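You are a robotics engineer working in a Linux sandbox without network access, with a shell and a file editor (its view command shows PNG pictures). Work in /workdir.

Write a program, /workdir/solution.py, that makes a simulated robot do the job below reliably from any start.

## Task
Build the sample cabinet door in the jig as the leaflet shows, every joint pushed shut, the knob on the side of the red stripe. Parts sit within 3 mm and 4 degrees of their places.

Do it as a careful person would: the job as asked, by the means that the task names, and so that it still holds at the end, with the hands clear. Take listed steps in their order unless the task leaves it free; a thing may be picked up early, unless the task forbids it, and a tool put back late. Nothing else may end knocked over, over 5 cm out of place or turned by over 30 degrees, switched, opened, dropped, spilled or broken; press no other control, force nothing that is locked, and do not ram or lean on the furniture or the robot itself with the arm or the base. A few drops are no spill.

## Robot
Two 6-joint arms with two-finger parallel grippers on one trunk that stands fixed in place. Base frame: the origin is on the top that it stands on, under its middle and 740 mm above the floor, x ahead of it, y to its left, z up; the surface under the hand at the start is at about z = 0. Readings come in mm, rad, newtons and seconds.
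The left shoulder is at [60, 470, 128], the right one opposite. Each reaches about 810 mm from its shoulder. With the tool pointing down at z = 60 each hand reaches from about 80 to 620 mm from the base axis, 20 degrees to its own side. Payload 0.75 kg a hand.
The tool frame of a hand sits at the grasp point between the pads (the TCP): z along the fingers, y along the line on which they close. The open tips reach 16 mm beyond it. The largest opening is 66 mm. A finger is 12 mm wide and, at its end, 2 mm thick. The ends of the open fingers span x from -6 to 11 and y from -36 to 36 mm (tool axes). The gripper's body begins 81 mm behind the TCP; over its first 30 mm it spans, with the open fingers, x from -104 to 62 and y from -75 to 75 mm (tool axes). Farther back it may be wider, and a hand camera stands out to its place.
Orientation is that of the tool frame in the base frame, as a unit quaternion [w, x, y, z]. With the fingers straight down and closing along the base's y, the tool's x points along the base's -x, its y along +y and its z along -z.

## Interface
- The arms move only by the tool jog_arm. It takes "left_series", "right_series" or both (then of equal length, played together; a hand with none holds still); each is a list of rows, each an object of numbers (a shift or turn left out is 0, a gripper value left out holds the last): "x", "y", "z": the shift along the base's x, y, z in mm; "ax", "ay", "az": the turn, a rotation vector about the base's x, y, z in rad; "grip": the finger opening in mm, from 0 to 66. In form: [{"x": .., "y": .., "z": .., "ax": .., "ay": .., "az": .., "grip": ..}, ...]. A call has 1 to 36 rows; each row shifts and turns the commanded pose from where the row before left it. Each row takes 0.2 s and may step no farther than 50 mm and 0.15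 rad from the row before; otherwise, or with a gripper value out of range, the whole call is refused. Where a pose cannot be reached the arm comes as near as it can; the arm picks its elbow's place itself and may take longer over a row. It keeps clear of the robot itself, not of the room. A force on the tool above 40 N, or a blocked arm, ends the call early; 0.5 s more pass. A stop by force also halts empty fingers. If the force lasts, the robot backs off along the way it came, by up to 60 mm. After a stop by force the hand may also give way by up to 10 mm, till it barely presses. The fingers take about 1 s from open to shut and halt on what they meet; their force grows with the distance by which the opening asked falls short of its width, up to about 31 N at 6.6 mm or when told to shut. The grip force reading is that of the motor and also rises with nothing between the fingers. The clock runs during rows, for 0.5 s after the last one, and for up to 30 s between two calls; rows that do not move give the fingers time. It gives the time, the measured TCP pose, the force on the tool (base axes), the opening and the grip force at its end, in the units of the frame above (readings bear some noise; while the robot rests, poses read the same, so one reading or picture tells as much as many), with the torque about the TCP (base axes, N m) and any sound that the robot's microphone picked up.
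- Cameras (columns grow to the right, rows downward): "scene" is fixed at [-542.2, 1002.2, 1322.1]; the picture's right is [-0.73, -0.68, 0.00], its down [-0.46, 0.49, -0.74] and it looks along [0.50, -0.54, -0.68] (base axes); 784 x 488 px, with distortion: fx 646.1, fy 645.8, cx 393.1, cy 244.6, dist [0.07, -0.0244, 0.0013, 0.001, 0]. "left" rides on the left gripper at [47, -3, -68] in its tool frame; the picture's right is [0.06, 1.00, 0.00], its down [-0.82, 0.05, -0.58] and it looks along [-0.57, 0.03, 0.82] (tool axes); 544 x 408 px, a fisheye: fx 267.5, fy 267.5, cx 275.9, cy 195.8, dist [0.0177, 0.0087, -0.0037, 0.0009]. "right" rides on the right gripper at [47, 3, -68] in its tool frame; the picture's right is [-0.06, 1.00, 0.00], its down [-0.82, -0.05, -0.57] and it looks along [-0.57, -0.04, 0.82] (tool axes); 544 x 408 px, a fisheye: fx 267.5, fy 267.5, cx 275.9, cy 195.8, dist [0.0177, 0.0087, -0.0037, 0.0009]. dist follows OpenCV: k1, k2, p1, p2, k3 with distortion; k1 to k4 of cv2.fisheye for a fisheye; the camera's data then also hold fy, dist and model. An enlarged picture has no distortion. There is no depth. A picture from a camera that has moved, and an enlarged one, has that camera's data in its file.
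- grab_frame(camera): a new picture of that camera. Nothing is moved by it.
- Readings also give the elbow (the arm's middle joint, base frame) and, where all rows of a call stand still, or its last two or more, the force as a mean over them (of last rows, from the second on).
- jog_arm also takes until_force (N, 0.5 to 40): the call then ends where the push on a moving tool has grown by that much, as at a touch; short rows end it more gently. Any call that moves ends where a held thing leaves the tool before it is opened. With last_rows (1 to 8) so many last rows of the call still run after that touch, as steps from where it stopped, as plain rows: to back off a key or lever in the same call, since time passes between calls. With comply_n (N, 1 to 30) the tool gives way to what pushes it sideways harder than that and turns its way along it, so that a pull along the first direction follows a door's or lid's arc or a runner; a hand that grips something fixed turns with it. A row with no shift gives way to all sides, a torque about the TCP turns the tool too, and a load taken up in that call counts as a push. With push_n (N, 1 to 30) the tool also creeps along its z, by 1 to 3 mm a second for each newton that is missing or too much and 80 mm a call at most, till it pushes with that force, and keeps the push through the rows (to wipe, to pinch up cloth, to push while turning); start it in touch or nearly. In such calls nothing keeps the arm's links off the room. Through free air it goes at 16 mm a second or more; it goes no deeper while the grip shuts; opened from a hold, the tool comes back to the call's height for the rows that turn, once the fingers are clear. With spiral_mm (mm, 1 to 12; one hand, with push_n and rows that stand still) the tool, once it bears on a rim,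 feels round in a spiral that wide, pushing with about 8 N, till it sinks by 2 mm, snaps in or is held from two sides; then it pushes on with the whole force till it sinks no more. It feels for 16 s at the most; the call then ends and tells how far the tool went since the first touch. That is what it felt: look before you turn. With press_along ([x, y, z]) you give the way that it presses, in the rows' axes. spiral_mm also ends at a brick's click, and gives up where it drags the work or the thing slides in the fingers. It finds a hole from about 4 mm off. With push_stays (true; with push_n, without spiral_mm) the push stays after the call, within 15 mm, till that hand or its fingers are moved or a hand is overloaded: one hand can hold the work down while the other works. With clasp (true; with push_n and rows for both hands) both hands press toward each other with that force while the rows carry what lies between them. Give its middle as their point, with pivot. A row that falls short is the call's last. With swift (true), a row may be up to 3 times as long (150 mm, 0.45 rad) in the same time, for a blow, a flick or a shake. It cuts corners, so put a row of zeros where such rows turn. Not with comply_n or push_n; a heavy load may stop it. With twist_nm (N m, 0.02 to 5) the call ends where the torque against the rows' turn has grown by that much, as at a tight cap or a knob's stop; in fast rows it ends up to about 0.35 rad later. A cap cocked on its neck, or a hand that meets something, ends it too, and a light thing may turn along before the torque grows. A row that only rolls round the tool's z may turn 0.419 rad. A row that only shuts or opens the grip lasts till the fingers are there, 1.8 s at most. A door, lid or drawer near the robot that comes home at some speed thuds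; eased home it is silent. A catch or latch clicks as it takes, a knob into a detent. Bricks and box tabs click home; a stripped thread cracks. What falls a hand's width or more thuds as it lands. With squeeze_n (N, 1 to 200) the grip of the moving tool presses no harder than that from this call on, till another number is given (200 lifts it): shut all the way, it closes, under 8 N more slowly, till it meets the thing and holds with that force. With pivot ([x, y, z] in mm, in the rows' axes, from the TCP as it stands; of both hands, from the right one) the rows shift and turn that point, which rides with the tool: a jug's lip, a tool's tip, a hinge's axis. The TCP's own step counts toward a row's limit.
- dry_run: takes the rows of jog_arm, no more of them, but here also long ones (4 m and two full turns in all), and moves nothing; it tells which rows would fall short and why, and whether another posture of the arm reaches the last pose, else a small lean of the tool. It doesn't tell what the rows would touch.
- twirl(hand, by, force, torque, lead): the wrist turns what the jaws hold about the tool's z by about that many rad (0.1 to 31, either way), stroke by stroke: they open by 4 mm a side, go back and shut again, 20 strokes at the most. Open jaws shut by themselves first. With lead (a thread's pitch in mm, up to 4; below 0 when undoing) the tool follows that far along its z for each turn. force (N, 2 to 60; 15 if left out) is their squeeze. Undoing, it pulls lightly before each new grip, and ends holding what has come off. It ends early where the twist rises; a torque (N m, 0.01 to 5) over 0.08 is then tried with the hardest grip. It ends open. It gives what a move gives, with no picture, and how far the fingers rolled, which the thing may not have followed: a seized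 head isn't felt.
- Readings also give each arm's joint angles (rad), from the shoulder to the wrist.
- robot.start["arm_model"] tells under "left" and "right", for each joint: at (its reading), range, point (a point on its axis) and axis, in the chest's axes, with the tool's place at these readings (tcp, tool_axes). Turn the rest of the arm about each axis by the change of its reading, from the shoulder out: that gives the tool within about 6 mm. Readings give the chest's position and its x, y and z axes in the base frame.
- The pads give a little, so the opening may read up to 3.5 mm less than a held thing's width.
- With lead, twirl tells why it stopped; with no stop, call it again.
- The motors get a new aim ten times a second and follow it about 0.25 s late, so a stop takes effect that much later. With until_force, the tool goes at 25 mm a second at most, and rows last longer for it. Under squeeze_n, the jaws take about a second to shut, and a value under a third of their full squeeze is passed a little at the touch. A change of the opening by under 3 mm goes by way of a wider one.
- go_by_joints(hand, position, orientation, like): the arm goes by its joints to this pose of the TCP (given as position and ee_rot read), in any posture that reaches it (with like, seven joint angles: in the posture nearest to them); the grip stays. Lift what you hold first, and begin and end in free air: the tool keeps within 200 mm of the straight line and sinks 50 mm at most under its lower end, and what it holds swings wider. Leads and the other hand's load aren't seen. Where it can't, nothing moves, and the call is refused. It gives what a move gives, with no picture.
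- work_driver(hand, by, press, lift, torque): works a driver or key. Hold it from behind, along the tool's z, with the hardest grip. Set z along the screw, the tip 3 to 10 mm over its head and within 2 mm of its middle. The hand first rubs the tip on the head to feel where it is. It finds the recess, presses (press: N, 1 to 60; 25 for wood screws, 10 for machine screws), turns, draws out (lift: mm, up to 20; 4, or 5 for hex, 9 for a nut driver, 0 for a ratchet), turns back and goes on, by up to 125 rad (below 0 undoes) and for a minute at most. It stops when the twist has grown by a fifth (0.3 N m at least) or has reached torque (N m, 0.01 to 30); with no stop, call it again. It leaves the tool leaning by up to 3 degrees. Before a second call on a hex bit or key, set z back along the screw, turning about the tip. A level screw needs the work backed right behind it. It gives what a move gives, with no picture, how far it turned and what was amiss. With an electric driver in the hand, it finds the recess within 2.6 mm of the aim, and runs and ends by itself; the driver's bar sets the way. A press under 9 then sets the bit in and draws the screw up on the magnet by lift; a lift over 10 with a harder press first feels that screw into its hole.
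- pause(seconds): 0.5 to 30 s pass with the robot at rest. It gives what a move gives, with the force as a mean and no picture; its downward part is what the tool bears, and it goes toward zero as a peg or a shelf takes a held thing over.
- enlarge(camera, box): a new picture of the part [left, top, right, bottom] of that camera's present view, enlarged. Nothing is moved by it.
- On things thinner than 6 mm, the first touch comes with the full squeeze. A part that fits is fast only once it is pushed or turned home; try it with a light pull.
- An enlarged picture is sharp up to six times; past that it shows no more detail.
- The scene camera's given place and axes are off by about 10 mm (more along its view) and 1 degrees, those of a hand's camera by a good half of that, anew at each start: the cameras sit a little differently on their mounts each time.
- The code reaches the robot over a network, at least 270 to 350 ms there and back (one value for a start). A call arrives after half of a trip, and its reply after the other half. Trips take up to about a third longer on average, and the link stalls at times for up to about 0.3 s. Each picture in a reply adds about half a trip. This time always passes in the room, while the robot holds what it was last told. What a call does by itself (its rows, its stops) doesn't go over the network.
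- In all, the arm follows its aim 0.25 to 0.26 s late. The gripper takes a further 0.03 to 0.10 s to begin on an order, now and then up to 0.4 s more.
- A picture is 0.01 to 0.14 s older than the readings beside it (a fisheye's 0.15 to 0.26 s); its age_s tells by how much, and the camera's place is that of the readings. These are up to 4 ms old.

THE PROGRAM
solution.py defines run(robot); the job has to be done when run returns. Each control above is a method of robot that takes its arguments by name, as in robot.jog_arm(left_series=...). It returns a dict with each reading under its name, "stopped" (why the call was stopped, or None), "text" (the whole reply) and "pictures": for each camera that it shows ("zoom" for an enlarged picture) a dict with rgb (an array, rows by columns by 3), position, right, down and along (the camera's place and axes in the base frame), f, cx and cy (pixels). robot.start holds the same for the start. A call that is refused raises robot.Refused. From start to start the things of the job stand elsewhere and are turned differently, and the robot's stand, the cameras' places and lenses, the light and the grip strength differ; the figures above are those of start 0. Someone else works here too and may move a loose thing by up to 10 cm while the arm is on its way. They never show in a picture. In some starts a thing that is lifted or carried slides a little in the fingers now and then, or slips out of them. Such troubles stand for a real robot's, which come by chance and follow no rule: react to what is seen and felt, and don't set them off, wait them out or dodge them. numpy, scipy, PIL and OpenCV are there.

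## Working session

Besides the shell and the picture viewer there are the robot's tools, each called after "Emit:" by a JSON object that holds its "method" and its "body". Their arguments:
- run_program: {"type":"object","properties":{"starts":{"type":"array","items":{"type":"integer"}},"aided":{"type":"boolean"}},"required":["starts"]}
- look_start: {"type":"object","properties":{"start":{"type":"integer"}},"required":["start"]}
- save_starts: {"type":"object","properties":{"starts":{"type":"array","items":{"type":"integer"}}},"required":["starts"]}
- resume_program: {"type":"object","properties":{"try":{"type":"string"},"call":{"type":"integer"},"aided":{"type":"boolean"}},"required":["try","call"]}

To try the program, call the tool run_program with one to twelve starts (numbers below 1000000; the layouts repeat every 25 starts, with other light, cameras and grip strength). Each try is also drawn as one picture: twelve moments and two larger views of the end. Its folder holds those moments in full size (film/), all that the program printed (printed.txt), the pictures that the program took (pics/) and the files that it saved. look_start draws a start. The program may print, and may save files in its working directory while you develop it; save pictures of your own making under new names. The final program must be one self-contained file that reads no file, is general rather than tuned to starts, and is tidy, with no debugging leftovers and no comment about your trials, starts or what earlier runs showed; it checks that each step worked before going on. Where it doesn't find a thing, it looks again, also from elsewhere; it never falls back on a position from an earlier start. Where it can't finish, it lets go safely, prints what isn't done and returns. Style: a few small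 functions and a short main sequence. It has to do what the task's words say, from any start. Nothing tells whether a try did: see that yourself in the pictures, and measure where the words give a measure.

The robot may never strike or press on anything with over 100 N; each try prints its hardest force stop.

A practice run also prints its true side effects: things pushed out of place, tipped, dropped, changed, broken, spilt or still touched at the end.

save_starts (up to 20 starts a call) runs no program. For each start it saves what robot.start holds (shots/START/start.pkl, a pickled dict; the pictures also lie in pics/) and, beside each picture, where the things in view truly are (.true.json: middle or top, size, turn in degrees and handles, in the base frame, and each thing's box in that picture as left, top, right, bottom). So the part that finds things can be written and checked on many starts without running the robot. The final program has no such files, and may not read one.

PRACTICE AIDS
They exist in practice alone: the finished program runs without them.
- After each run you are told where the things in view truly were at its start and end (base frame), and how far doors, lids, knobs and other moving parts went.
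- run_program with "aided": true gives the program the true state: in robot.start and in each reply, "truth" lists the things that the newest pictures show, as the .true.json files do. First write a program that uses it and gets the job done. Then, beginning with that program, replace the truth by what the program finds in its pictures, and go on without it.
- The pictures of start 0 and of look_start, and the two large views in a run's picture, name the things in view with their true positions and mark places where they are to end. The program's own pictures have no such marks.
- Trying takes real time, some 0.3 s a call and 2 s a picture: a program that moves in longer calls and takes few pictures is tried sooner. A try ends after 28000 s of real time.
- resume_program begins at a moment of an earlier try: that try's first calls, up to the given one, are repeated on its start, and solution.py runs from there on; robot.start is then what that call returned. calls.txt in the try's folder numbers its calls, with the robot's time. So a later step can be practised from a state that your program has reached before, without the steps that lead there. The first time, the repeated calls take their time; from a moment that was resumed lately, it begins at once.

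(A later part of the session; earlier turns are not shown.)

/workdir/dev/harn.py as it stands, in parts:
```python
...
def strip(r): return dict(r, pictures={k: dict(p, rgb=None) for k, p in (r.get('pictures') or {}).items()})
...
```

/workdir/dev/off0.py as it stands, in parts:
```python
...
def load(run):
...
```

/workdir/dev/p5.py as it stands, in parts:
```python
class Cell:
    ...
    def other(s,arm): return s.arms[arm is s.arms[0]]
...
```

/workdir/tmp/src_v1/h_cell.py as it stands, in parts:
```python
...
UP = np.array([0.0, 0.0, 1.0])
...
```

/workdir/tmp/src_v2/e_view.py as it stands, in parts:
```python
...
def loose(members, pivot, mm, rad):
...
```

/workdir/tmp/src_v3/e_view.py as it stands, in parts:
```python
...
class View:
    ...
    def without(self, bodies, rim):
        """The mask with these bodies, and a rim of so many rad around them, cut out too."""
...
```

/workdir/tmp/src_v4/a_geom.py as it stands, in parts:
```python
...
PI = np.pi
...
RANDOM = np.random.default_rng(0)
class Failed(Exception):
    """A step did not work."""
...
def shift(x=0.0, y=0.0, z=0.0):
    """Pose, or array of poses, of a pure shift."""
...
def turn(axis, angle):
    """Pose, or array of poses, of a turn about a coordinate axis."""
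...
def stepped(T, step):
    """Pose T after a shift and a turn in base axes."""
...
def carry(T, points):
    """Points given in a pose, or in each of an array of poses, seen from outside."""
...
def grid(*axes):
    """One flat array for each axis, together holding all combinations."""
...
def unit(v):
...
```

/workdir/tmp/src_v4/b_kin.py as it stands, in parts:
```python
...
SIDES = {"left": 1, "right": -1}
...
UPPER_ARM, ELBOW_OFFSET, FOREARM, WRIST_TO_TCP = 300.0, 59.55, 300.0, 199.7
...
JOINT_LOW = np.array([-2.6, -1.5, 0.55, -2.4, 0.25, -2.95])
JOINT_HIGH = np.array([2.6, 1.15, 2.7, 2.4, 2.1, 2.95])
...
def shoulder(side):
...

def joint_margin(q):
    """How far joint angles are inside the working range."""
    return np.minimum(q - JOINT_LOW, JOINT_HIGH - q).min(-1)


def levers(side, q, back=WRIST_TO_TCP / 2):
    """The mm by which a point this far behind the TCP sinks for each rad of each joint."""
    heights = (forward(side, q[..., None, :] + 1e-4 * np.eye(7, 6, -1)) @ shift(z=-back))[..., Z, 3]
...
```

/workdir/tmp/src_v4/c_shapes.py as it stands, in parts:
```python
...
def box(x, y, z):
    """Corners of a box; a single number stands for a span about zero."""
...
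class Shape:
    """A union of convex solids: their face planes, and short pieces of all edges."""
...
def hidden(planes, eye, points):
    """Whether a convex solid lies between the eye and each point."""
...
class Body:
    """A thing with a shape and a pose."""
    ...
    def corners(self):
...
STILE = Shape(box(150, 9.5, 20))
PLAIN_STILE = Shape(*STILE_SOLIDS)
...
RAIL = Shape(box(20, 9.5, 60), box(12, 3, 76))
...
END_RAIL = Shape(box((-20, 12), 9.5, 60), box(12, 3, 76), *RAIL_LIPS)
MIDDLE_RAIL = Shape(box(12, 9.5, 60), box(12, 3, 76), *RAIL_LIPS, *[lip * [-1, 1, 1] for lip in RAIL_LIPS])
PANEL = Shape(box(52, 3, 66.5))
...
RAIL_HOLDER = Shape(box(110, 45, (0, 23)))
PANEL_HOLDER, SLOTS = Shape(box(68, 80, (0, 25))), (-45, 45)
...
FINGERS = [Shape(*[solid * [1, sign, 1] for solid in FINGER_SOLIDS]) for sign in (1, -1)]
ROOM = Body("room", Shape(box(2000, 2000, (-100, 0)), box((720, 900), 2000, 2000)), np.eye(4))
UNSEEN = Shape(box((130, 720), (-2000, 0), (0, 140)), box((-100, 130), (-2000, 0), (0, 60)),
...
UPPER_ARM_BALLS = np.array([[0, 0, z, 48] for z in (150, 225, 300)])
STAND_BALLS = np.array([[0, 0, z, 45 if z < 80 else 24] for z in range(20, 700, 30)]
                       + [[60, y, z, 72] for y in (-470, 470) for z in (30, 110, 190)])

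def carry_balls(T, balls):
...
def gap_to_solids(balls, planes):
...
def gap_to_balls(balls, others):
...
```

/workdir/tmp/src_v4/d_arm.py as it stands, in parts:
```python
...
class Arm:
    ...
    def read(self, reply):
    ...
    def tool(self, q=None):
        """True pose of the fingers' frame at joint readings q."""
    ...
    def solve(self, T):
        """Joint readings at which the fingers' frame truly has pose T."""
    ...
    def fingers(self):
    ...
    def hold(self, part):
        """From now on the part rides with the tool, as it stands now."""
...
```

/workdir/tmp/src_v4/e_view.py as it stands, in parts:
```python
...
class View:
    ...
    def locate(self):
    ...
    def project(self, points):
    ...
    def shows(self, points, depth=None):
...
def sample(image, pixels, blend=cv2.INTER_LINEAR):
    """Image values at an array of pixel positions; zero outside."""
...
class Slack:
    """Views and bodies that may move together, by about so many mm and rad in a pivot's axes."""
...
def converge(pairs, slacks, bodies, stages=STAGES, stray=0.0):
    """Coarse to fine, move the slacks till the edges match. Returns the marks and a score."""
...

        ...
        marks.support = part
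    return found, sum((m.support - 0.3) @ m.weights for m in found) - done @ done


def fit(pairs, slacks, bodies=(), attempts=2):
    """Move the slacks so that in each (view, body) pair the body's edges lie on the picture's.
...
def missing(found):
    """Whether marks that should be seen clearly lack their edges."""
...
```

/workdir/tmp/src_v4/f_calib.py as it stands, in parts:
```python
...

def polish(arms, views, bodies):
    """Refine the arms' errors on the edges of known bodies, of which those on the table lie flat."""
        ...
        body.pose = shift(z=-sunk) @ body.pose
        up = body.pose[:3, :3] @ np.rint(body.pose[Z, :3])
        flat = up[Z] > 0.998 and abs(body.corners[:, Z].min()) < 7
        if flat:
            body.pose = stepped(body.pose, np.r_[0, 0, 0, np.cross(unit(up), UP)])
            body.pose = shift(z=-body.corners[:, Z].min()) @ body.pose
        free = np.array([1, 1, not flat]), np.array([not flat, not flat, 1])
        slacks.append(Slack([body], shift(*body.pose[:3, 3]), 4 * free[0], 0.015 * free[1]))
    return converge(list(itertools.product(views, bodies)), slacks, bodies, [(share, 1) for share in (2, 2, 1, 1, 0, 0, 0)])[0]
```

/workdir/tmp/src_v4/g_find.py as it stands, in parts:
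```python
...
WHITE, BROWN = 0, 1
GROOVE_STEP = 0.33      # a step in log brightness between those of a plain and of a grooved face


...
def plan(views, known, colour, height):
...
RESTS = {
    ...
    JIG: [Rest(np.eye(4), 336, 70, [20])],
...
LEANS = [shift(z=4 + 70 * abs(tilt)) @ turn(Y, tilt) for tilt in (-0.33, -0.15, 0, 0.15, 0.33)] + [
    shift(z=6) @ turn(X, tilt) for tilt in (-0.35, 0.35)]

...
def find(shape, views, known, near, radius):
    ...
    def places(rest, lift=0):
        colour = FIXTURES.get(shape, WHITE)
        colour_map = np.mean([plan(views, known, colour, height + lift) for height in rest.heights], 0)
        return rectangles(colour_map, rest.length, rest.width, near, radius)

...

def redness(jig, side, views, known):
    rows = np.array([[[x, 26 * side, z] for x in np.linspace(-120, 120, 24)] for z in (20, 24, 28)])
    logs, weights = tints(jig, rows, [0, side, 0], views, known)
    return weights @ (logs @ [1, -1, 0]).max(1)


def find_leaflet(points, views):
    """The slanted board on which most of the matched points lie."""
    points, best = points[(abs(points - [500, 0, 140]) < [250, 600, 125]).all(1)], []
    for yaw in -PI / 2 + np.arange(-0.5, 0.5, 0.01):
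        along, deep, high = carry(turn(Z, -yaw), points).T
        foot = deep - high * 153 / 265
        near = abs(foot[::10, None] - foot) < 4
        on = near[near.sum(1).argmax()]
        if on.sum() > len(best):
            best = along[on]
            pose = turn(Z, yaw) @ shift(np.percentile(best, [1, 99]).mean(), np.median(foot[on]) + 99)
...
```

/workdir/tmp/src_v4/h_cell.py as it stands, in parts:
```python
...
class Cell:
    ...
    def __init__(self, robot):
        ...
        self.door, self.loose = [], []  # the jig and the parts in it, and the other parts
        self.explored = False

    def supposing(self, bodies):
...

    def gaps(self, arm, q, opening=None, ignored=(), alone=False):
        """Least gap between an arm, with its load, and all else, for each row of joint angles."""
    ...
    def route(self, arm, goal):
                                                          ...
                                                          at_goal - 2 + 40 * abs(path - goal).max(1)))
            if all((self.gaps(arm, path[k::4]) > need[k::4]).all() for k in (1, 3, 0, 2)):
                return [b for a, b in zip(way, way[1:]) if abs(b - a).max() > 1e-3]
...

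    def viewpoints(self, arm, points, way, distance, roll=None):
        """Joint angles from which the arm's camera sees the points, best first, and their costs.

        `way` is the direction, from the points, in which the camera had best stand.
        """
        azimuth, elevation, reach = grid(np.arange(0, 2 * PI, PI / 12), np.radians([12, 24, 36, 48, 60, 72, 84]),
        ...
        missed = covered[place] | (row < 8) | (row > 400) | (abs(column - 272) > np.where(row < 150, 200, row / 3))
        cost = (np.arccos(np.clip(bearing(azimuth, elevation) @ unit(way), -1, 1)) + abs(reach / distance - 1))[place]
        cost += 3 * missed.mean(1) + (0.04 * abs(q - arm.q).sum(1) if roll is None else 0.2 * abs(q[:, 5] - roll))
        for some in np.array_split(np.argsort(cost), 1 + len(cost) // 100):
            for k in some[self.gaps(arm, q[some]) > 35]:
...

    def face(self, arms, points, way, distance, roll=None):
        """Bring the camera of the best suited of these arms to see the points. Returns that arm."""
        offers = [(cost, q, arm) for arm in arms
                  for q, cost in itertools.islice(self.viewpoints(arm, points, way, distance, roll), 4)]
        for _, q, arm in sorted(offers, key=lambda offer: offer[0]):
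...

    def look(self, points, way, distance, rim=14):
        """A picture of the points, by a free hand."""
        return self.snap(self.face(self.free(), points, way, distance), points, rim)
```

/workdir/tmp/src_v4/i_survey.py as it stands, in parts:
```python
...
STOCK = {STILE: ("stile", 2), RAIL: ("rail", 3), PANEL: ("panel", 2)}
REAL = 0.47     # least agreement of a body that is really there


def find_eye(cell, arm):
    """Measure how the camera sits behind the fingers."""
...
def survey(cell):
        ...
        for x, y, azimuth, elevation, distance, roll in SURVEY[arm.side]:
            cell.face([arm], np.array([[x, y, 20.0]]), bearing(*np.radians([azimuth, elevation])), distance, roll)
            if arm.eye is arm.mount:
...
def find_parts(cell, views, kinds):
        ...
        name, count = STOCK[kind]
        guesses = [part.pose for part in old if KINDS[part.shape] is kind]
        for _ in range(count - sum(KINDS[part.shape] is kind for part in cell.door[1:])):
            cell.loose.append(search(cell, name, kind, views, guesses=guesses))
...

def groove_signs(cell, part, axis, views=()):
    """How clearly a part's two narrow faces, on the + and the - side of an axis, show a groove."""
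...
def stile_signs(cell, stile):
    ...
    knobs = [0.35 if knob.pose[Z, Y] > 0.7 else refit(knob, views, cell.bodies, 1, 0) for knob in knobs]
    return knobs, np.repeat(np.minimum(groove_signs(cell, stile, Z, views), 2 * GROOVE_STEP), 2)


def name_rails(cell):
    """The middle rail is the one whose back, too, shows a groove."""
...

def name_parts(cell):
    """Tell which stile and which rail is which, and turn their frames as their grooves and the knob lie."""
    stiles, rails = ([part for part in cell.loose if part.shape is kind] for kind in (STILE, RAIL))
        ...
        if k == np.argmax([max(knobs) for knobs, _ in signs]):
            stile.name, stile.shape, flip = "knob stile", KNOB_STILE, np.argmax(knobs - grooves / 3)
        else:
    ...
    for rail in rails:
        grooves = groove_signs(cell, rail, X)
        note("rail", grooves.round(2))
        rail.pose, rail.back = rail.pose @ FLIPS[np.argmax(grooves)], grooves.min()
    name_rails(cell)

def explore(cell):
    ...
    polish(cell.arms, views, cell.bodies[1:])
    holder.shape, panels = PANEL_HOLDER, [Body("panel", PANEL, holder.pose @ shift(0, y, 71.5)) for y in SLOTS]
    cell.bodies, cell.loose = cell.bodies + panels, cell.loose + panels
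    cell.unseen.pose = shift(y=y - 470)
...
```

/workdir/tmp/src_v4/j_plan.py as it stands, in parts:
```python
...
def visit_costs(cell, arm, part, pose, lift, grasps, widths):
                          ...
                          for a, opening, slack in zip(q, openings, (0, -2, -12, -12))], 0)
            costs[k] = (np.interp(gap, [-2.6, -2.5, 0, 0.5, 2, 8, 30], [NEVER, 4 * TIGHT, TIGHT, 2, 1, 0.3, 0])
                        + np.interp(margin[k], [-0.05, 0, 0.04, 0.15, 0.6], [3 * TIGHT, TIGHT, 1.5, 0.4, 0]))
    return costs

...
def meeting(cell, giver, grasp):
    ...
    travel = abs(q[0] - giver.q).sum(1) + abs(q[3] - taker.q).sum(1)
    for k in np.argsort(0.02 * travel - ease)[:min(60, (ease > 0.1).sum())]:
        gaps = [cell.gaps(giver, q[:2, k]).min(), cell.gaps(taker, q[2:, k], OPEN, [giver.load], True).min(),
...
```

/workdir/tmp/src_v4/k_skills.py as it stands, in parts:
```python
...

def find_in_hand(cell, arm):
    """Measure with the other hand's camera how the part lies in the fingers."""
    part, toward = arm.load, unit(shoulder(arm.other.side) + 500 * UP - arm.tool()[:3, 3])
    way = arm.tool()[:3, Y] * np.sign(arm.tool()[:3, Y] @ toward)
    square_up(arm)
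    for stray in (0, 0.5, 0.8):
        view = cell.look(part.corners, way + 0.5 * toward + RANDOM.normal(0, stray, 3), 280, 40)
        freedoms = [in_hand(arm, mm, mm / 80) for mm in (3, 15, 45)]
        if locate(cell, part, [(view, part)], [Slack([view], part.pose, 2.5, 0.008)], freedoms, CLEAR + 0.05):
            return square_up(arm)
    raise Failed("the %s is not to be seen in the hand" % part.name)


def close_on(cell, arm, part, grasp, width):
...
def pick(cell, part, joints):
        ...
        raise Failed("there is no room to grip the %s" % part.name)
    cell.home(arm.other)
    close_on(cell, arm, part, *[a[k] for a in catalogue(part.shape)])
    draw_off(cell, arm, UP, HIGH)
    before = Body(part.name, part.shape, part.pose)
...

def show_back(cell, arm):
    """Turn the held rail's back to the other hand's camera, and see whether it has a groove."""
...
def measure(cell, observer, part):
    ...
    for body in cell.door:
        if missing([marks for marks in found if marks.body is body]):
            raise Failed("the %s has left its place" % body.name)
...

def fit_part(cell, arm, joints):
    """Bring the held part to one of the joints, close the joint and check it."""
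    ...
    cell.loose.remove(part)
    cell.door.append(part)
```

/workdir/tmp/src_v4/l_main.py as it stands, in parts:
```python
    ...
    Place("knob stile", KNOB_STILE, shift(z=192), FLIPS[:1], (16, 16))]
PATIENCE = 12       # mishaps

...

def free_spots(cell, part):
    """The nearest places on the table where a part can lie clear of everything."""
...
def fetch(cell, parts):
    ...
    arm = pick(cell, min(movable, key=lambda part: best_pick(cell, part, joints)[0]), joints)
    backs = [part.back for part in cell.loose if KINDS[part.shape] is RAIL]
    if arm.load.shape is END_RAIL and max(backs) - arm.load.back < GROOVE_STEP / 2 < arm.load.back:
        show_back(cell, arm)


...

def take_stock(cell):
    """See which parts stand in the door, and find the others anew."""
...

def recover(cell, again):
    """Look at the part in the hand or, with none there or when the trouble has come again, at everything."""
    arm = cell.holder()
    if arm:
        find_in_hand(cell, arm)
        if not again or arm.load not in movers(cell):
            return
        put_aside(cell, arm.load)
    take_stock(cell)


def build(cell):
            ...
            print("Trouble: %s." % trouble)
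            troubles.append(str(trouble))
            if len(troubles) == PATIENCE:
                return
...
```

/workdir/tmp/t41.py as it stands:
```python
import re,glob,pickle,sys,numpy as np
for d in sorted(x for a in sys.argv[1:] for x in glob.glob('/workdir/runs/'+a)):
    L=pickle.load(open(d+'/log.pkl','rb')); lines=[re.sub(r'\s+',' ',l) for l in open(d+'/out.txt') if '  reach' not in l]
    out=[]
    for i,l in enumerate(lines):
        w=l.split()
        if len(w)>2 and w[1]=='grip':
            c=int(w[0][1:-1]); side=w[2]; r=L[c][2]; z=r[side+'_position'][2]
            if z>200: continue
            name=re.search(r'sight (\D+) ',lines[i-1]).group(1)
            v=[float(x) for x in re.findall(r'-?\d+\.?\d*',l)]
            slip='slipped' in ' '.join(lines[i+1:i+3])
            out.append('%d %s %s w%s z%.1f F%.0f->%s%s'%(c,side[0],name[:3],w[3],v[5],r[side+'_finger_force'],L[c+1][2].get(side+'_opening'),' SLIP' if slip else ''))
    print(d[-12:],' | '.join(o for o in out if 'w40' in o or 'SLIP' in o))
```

View /workdir/tmp/v.png

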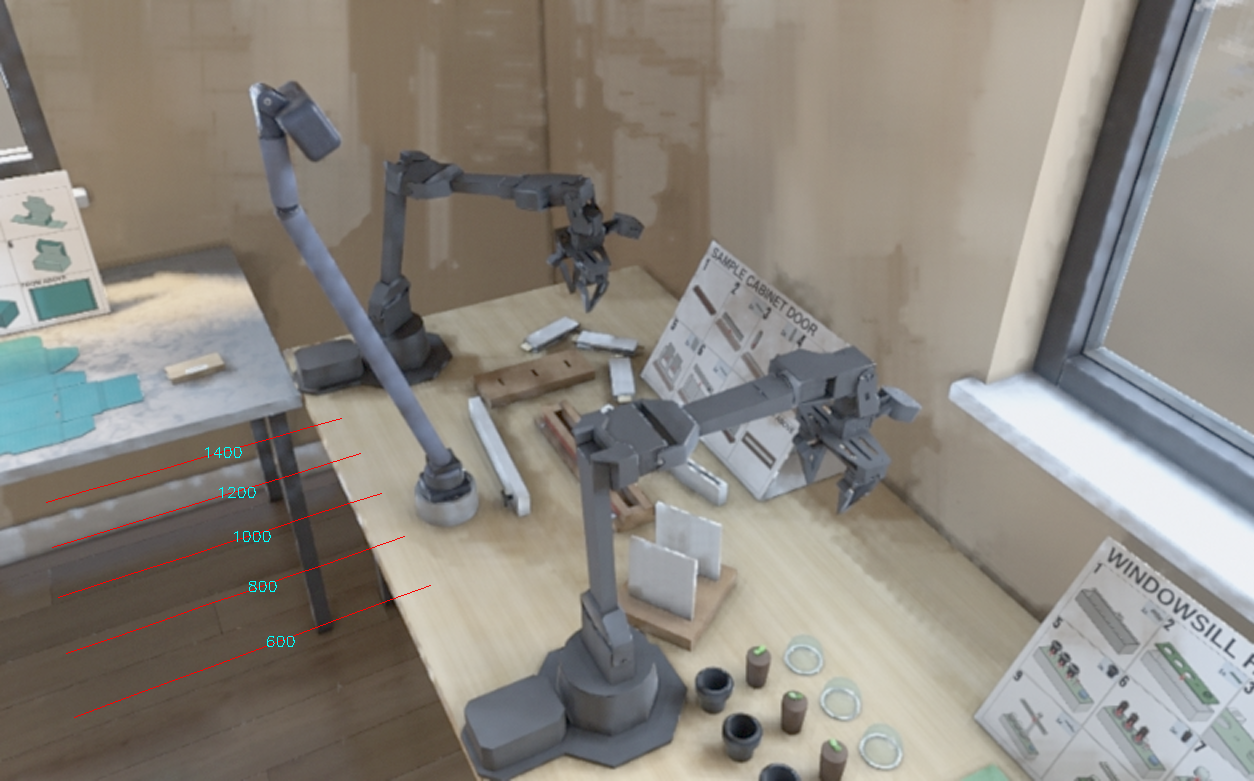

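```bash
cd /workdir && python - <<'E'
import re
def sub(f,a,b,n=1):
    s=open('src/'+f).read(); assert s.count(a)>=1,(f,a); assert n is None or s.count(a)==n,(f,a,s.count(a)); open('src/'+f,'w').write(s.replace(a,b))
def cut(f,name,new=''):
    s=open('src/'+f).read(); m=re.search(r'^def %s\(.*?(?=^\S|\Z)'%name,s,re.S|re.M); assert m,name
    open('src/'+f,'w').write(s[:m.start()]+(new.strip('\n')+('\n\n\n' if m.end()<len(s) else '\n') if new else '')+s[m.end():])
open('dev/ed.py','w').write('''import re
def sub(f,a,b,n=1):
    s=open('/workdir/src/'+f).read(); assert s.count(a)>=1,(f,a); assert n is None or s.count(a)==n,(f,a,s.count(a)); open('/workdir/src/'+f,'w').write(s.replace(a,b))
def cut(f,name,new=''):
    s=open('/workdir/src/'+f).read(); m=re.search(r'^def %s\\(.*?\\n(?=\\S)|^def %s\\(.*\\Z'%(name,name),s,re.S|re.M); assert m,name
    open('/workdir/src/'+f,'w').write(s[:m.start()]+(new.strip('\\n')+('\\n\\n\\n' if m.end()<len(s) else '\\n') if new else '')+s[m.end():])
''')
exec(open('dev/ed.py').read())
cut('b_kin.py','joint_margin','''
def joint_margin(q):
    """How far joint angles are inside the working range, which keeps the wrist off the waist's axis."""
    lift, bend = q[..., 1], q[..., 2]
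    out = ELBOW_OFFSET * np.cos(lift) + UPPER_ARM * np.sin(lift) + FOREARM * np.sin(lift + bend)
    return np.minimum(np.minimum(q - JOINT_LOW, JOINT_HIGH - q).min(-1), out / 400 - 0.13)
''')
sub('c_shapes.py','''ROOM = Body("room", Shape(box(2000, 2000, (-100, 0)), box((720, 900), 2000, 2000)), np.eye(4))''',
'''ROOM = Body("room", Shape(box(2000, 2000, (-100, 0)), *[box(x, 2000, 2000) for x in ((-400, -240), (720, 900))]),
            np.eye(4))''')
sub('c_shapes.py','''STAND_BALLS = np.array([[0, 0, z, 45 if z < 80 else 24] for z in range(20, 700, 30)]
                       + [[60, y, z, 72] for y in (-470, 470) for z in (30, 110, 190)])''',
'''STAND_BALLS = np.array([[0, 0, 20, 48], [0, 0, 60, 45], [-110, 0, 700, 60]]
                       + [[max(0.36 * (110 - z), -148), 0, z, 28] for z in range(100, 700, 30)]
                       + [[60, y, z, 72] for y in (-470, 470) for z in (30, 110, 190)])''')
# cell
sub('h_cell.py','''        self.explored = False
''','''        self.slots = []                 # poses of the panels in their holder
        self.explored = False
        self.whim = np.zeros((3, 3))    # a bias among orientations, so that a step that keeps failing is varied
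''')
sub('h_cell.py','''            if all((self.gaps(arm, path[k::4]) > need[k::4]).all() for k in (1, 3, 0, 2)):''',
'''            if (joint_margin(path).min() > min(joint_margin(ends).min(), 0.06) - 0.01
                    and all((self.gaps(arm, path[k::4]) > need[k::4]).all() for k in (1, 3, 0, 2))):''')
sub('h_cell.py','''    def viewpoints(self, arm, points, way, distance, roll=None):
        """Joint angles from which the arm's camera sees the points, best first, and their costs.

        `way` is the direction, from the points, in which the camera had best stand.
''','''    def viewpoints(self, arm, points, way, distance, roll=None, tried=()):
        """Joint angles from which the arm's camera sees the points, best first, and their costs.

        `way` is the direction, from the points, in which the camera had best stand, away from the views `tried`.
''')
sub('h_cell.py','''        cost = (np.arccos(np.clip(bearing(azimuth, elevation) @ unit(way), -1, 1)) + abs(reach / distance - 1))[place]
        cost += 3 * missed.mean(1) + (0.04 * abs(q - arm.q).sum(1) if roll is None else 0.2 * abs(q[:, 5] - roll))
''','''        ways = bearing(azimuth, elevation)[place]
        cost = np.arccos(np.clip(ways @ unit(way), -1, 1)) + abs(reach / distance - 1)[place] + 3 * missed.mean(1)
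        cost += 0.04 * abs(q - arm.q).sum(1) if roll is None else 0.2 * abs(q[:, 5] - roll)
        for view in tried:
            cost += 10 * np.maximum(ways @ unit(view.pose[:3, 3] - points.mean(0)) - 0.8, 0)
''')
sub('h_cell.py','''    def face(self, arms, points, way, distance, roll=None):''','''    def face(self, arms, points, way, distance, **wishes):''')
sub('h_cell.py','''self.viewpoints(arm, points, way, distance, roll), 4)]''','''self.viewpoints(arm, points, way, distance, **wishes), 4)]''')
sub('h_cell.py','''    def look(self, points, way, distance, rim=14):
        """A picture of the points, by a free hand."""
        return self.snap(self.face(self.free(), points, way, distance), points, rim)''','''    def look(self, points, way, distance, rim=14, tried=()):
        """A picture of the points, by a free hand."""
        return self.snap(self.face(self.free(), points, way, distance, tried=tried), points, rim)''')
sub('h_cell.py','''    def gaps(self, arm''','''    def others(self, part):
        return [body for body in self.bodies if body is not part]

    def bias(self, poses):
        return abs((self.whim * poses[..., :3, :3]).sum((-1, -2)) + self.whim.sum())

    def gaps(self, arm''')
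sub('i_survey.py','''            cell.face([arm], np.array([[x, y, 20.0]]), bearing(*np.radians([azimuth, elevation])), distance, roll)''',
'''            way = bearing(*np.radians([azimuth, elevation]))
            cell.face([arm], np.array([[x, y, 20.0]]), way, distance, roll=roll)''')
# views
cut('e_view.py','missing','''
def evidence(found):
    """How many more marks lie on an edge of their picture than would by chance."""
    return sum((m.support - 0.3) @ m.weights for m in found)
''')
sub('e_view.py','''    return found, sum((m.support - 0.3) @ m.weights for m in found) - done @ done''','''    return found, evidence(found) - done @ done''')
sub('f_calib.py','''def polish(arms''','''def top_side(body):
    """The direction of the body's axis that points most nearly up."""
    axis = abs(body.pose[Z, :3]).argmax()
    return body.pose[:3, axis] * np.sign(body.pose[Z, axis])


def lay_flat(body):
    body.pose = stepped(body.pose, np.r_[0, 0, 0, np.cross(top_side(body), UP)])
    body.pose = shift(z=-body.corners[:, Z].min()) @ body.pose


def polish(arms''')
sub('f_calib.py','''        up = body.pose[:3, :3] @ np.rint(body.pose[Z, :3])
        flat = up[Z] > 0.998 and abs(body.corners[:, Z].min()) < 7
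        if flat:
            body.pose = stepped(body.pose, np.r_[0, 0, 0, np.cross(unit(up), UP)])
            body.pose = shift(z=-body.corners[:, Z].min()) @ body.pose
''','''        flat = top_side(body)[Z] > 0.998 and abs(body.corners[:, Z].min()) < 7
        if flat:
            lay_flat(body)
''')
sub('f_calib.py','''    return converge(list(itertools.product(views, bodies)), slacks, bodies, [(share, 1) for share in (2, 2, 1, 1, 0, 0, 0)])[0]''',
'''    converge(list(itertools.product(views, bodies)), slacks, bodies, [(share, 1) for share in (2, 2, 1, 1, 0, 0, 0)])''')
# finding
sub('g_find.py','''GROOVE_STEP = 0.33      # a step in log brightness between those of a plain and of a grooved face
''','')
cut('g_find.py','grooved')
cut('g_find.py','tints')
cut('g_find.py','redness','''
def redness(jig, side, views, known):
    """How red the reddest line along one wall of the jig is, in the views that show it."""
    points = carry(jig.pose, [[[x, 26 * side, z] for x in np.linspace(-120, 120, 24)] for z in (20, 24, 28)])
    normal, solids = side * jig.pose[:3, Y], np.vstack([body.planes for body in known])
    reds, weights = [0], [0.01]
    for view in views:
        eye = view.pose[:3, 3]
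        way = eye - points.mean((0, 1))
        clear = ~hidden(solids, eye, points.reshape(-1, 3) + normal).reshape(points.shape[:2])
        seen = (clear & view.shows(points)).all(0)
        if seen.any() and unit(way) @ normal > 0.2:
            reds.append(max(np.log(sample(view.rgb, view.project(points[:, seen])) + 3.0).mean(1) @ [1, -1, 0]))
            weights.append(seen.mean() * min(view.f * (way @ normal) / (way @ way), 2) ** 2)
    return np.average(reds, weights=weights)
''')
sub('g_find.py','''        colour_map = np.mean([plan(views, known, colour, height + lift) for height in rest.heights], 0)''',
'''        masked = [body for body in known if body.shape not in (RAIL_HOLDER, PANEL_HOLDER)]
        colour_map = np.mean([plan(views, masked, colour, height + lift) for height in rest.heights], 0)''')
sub('g_find.py','''    shift(z=6) @ turn(X, tilt) for tilt in (-0.35, 0.35)]''','''    shift(z=6) @ turn(X, tilt) for tilt in (-0.35, 0.35)] + [shift(z=24)]''')
sub('i_survey.py','''        guesses = [part.pose for part in old if KINDS[part.shape] is kind]
''','''        guesses = [part.pose for part in old if KINDS[part.shape] is kind] + cell.slots * (kind is PANEL)
''')
sub('i_survey.py','''REAL = 0.47     # least agreement of a body that is really there
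''','''REAL = 0.47     # least agreement of a body that is really there
GROOVED = {STILE: (PLAIN_STILE, Z), RAIL: (END_RAIL, X)}    # each kind with one groove, and the axis of its side
NARROW_FACES = FLIPS[0], FLIPS[3]                           # the flips that bring each narrow face to that side
''')
cut('i_survey.py','groove_signs','''
def groove_sign(cell, part, flip):
    """Between -1 and 1: how much better one narrow face of a part fits a close picture with a groove than without."""
    kind, pose, scores = KINDS[part.shape], part.pose @ flip, []
    shape, axis = GROOVED[kind]
    if pose[Z, axis] < -0.7:
        return 0.0
    side = np.eye(3)[axis]
    view = cell.look(carry(pose, 20 * side + box(60, 9.5, 60) * (1 - side)), pose[:3, axis] + 0.8 * UP, 220)
    for body in (Body(part.name, shape, pose), Body(part.name, kind, pose)):
        moved = copy.copy(view)
        scores.append(evidence(fit([(moved, body)], [Slack([moved], pose, 3, 0.01)], cell.others(part), 4)))
    note("   groove", part.name, np.round(scores))
    return np.clip((scores[0] - scores[1]) / 12, -1, 1)
''')
sub('i_survey.py','''    return knobs, np.repeat(np.minimum(groove_signs(cell, stile, Z, views), 2 * GROOVE_STEP), 2)''',
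'''    return knobs, np.repeat([groove_sign(cell, stile, flip) for flip in NARROW_FACES], 2)''')
sub('i_survey.py','''np.argmax(knobs - grooves / 3)''','''np.argmax(knobs - grooves / 8)''')
cut('i_survey.py','name_rails','''
def settle(cell, rail, views):
    """A rail that touches nothing else can only lie flat on the table."""
    others = cell.others(rail)
    if gap_to_solids(carry_balls(rail.pose, rail.shape.balls), np.vstack([body.planes for body in others])) > 3:
        lay_flat(rail)
        refit(rail, views, others, [3, 3, 1], [0, 0, 0.02])


def face_groove(rail, signs):
    """Turn a rail's frame so that its clearer groove is in front, and keep the signs of its front and back."""
    rail.pose = rail.pose @ NARROW_FACES[np.argmax(signs)]
    rail.back, rail.front = sorted(signs)


def name_rails(cell):
    """The middle rail is the one whose back, too, shows a groove."""
    rails = [part for part in cell.loose if KINDS[part.shape] is RAIL]
    for rail in rails:
        middle = rail is max(rails, key=lambda r: r.back) and all(part.shape is not MIDDLE_RAIL for part in cell.door)
        rail.name, rail.shape = ("middle rail", MIDDLE_RAIL) if middle else ("end rail", END_RAIL)
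''')
sub('i_survey.py','def name_parts(cell):','def name_parts(cell, views):')
sub('i_survey.py','''        grooves = groove_signs(cell, rail, X)
        note("rail", grooves.round(2))
        rail.pose, rail.back = rail.pose @ FLIPS[np.argmax(grooves)], grooves.min()
''','''        settle(cell, rail, views)
        face_groove(rail, [groove_sign(cell, rail, flip) for flip in NARROW_FACES])
''')
sub('i_survey.py','''    holder.shape, panels = PANEL_HOLDER, [Body("panel", PANEL, holder.pose @ shift(0, y, 71.5)) for y in SLOTS]
''','''    holder.shape, cell.slots = PANEL_HOLDER, [holder.pose @ shift(0, y, 71.5) for y in SLOTS]
    panels = [Body("panel", PANEL, pose) for pose in cell.slots]
''')
sub('i_survey.py','''    name_parts(cell)
''','''    name_parts(cell, views)
''')
# planning
sub('j_plan.py','''            costs[k] = (np.interp(gap''','''            costs[k] = (np.interp(gap''')
sub('j_plan.py','''[3 * TIGHT, TIGHT, 1.5, 0.4, 0]))
    return costs''','''[3 * TIGHT, TIGHT, 1.5, 0.4, 0]))
    return costs + cell.bias(T)''')
sub('j_plan.py','''np.argsort(0.02 * travel - ease)[:min(60, (ease > 0.1).sum())]''','''np.argsort(0.02 * travel - ease + cell.bias(poses) / 10 + (ease < 0.1))[:min(60, (ease > 0.1).sum())]''')
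# skills
cut('k_skills.py','find_in_hand','''
def find_in_hand(cell, arm):
    """Measure with the other hand's camera how the part lies in the fingers."""
    part, toward, views = arm.load, unit(shoulder(arm.other.side) + 500 * UP - arm.tool()[:3, 3]), []
    way = arm.tool()[:3, Y] * np.sign(arm.tool()[:3, Y] @ toward)
    square_up(arm)
    for _ in range(4):
        views.append(cell.look(part.corners, way + 0.5 * toward, 280, 40, views))
        freedoms = [in_hand(arm, mm, mm / 80) for mm in (3, 15, 45)]
        if locate(cell, part, [(views[-1], part)], [Slack(views[-1:], part.pose, 2.5, 0.008)], freedoms, CLEAR + 0.05):
            return square_up(arm)
    raise Failed("the %s is not to be seen in the hand" % part.name)
''')
cut('k_skills.py','show_back','''
def inspect(cell, arm):
    """Turn each narrow face of the held rail to the other hand's camera, and name the rails anew."""
    rail, poses, signs = arm.load, meeting_poses(6000), []
    for flip in NARROW_FACES:
        q = arm.solve(poses @ arm.grasp)
        facing = (poses @ flip)[:, :3, X] @ [0, -SIDES[arm.side], 1] * (joint_margin(q) > EASY)
        q = q[np.argsort(-facing)[:40]]
        cell.home(arm.other)
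        cell.go(arm, q[np.argmin(abs(q - arm.q).sum(1) + NEVER * (cell.gaps(arm, q) < 35))])
        signs.append(groove_sign(cell, rail, flip))
    face_groove(rail, signs)
    arm.hold(rail)
    name_rails(cell)
''')
sub('k_skills.py','''        if missing([marks for marks in found if marks.body is body]):''','''        if body.shape is not PANEL and evidence([marks for marks in found if marks.body is body]) < -2:''')
sub('k_skills.py','''def fit_part(cell''','''def seated(cell, observer, part, joint):
    """Whether this hand's camera shows the part to sit in its joint."""
    cell.home(observer.other)
    part.pose = joint.pose
    try:
        return measure(cell, observer, part) < 5
    except Failed:
        return False


def fit_part(cell''')
sub('k_skills.py','''    cell.home(arm.other)
    if measure(cell, arm, part) > 5:
''','''    if not any(seated(cell, observer, part, joint) for observer in (arm, arm.other)):
''')
sub('k_skills.py','''    cell.door.append(part)
''','''    cell.door.append(part)
    cell.whim = np.zeros((3, 3))
''')
# main
cut('l_main.py','free_spots','''
def resting_poses(part, down, jig):
    """Poses all over the table, roughly the nearest first, with this direction of the part's as far down as may be."""
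    rests = np.array([rest.pose @ flip for rest in RESTS[KINDS[part.shape]] for flip in FLIPS])
    rests = rests[abs(carry(rests, part.shape.corners)[..., Z].min(1)) < 0.1]
    x, y, yaw = grid(np.arange(-240, 360, 30), np.arange(-450, 580, 30), np.arange(0, 2 * PI, PI / 6))
    poses = shift(jig[X] + x, jig[Y] + y) @ turn(Z, yaw) @ rests[np.argmin(rests[:, Z, :3] @ down + rests[:, Z, 3] / 80)]
    poses = poses[(abs(carry(poses, part.shape.corners) - jig - [50, 0, 0]) < [340, 580, 999]).all((1, 2))]
    return poses[np.argsort(norm((poses - part.pose)[:, :3, 3], axis=1) + RANDOM.uniform(0, 80, len(poses)))]


def free_spots(cell, part):
    """The nearest places on the table where a part can lie clear of everything, and be gripped again."""
    arm, later = cell.holder(), when_needed(cell, part)
    poses = resting_poses(part, arm.grasp[:3, Z] if arm else -part.pose[Z, :3], cell.door[0].pose[:3, 3])
    others = np.vstack([body.planes for body in cell.others(part) + [cell.unseen] + ghosts(cell, PLACES)])
    gaps = np.concatenate([np.minimum(gap_to_solids(balls, others), gap_to_balls(balls, STAND_BALLS) - 35)
                           for balls in np.array_split(carry_balls(poses, part.shape.balls), 30)])
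    for room, effort in ((35, TIGHT / 2), (20, TIGHT / 2), (10, TIGHT)):
        spots = (Joint(pose, 20, 0) for pose in poses[gaps > room] if lift_cost(later, part, pose) < effort)
        spots = list(itertools.islice(spots, 10))
        if spots:
            return spots
    raise Failed("there is no room to put the %s down" % part.name)
''')
sub('l_main.py','''    backs = [part.back for part in cell.loose if KINDS[part.shape] is RAIL]
    if arm.load.shape is END_RAIL and max(backs) - arm.load.back < GROOVE_STEP / 2 < arm.load.back:
        show_back(cell, arm)
''','''    if arm.load.shape is END_RAIL and min(arm.load.front, -arm.load.back) < 0.5:
        inspect(cell, arm)
''')
cut('l_main.py','strays')
cut('l_main.py','take_stock','''
def stands(cell, part, views):
    """Whether a part of the door is still seen in its place."""
    seen = Body(part.name, part.shape, part.pose)
    return refit(seen, views, cell.others(part), 2, 0.01, 2) > REAL - 0.04 and strayed(part, seen) < 8


def take_stock(cell):
    """See which parts still stand in the door, and find the others anew. Panels stand as long as their frame does."""
    views, panels = survey(cell), [part for part in cell.door if part.shape is PANEL]
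    fallen = [part for part in cell.door[1:] if part not in panels and not stands(cell, part, views)]
    for part in fallen and fallen + panels:
        cell.door.remove(part)
        cell.loose.append(part)
    find_parts(cell, views, list(STOCK))
    name_parts(cell, views)
''')
cut('l_main.py','recover','''
def recover(cell, again):
    """Look at the part in the hand or, with none there or when the trouble has come again, at everything."""
    arm = cell.holder()
    if arm and not (again and arm.load in movers(cell)):
        return find_in_hand(cell, arm)
    if arm:
        put_aside(cell, arm.load)
    take_stock(cell)
''')
sub('l_main.py','''            troubles.append(str(trouble))
''','''            cell.whim = RANDOM.normal(0, 0.3 * min(troubles.count(str(trouble)), 3), (3, 3))
            troubles.append(str(trouble))
''')
sub('l_main.py','PATIENCE = 12 ','PATIENCE = 15 ')
E
./mk.sh src/*.py dev/harn.py dev/p8.py && python dev/names.py
```

```text
unused restore
unused method __getattr__
unused method persistent_id
```

```bash
cd /workdir; wc -l src/*.py dev/*.py
```

```text
    86 src/a_geom.py
    73 src/b_kin.py
   136 src/c_shapes.py
   161 src/d_arm.py
   195 src/e_view.py
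   101 src/f_calib.py
   131 src/g_find.py
   158 src/h_cell.py
   179 src/i_survey.py
   142 src/j_plan.py
   279 src/k_skills.py
   213 src/l_main.py
    25 dev/acc.py
    27 dev/data.py
     6 dev/ed.py
    52 dev/harn.py
    28 dev/kin.py
   132 dev/lib.py
    28 dev/lines.py
    10 dev/moves.py
    30 dev/mv0.py
    14 dev/names.py
   138 dev/off0.py
    12 dev/p1.py
    26 dev/p2.py
    22 dev/p3.py
    35 dev/p4.py
    52 dev/p5.py
     1 dev/p6.py
    58 dev/p7.py
     1 dev/p8.py
    10 dev/show.py
    23 dev/slides.py
    21 dev/stiff.py
    22 dev/sum.py
    16 dev/sysid.py
    88 dev/vis0.py
    39 dev/x0.py
    26 dev/x1.py
    21 dev/x2.py
    20 dev/x3.py
  2837 total
```

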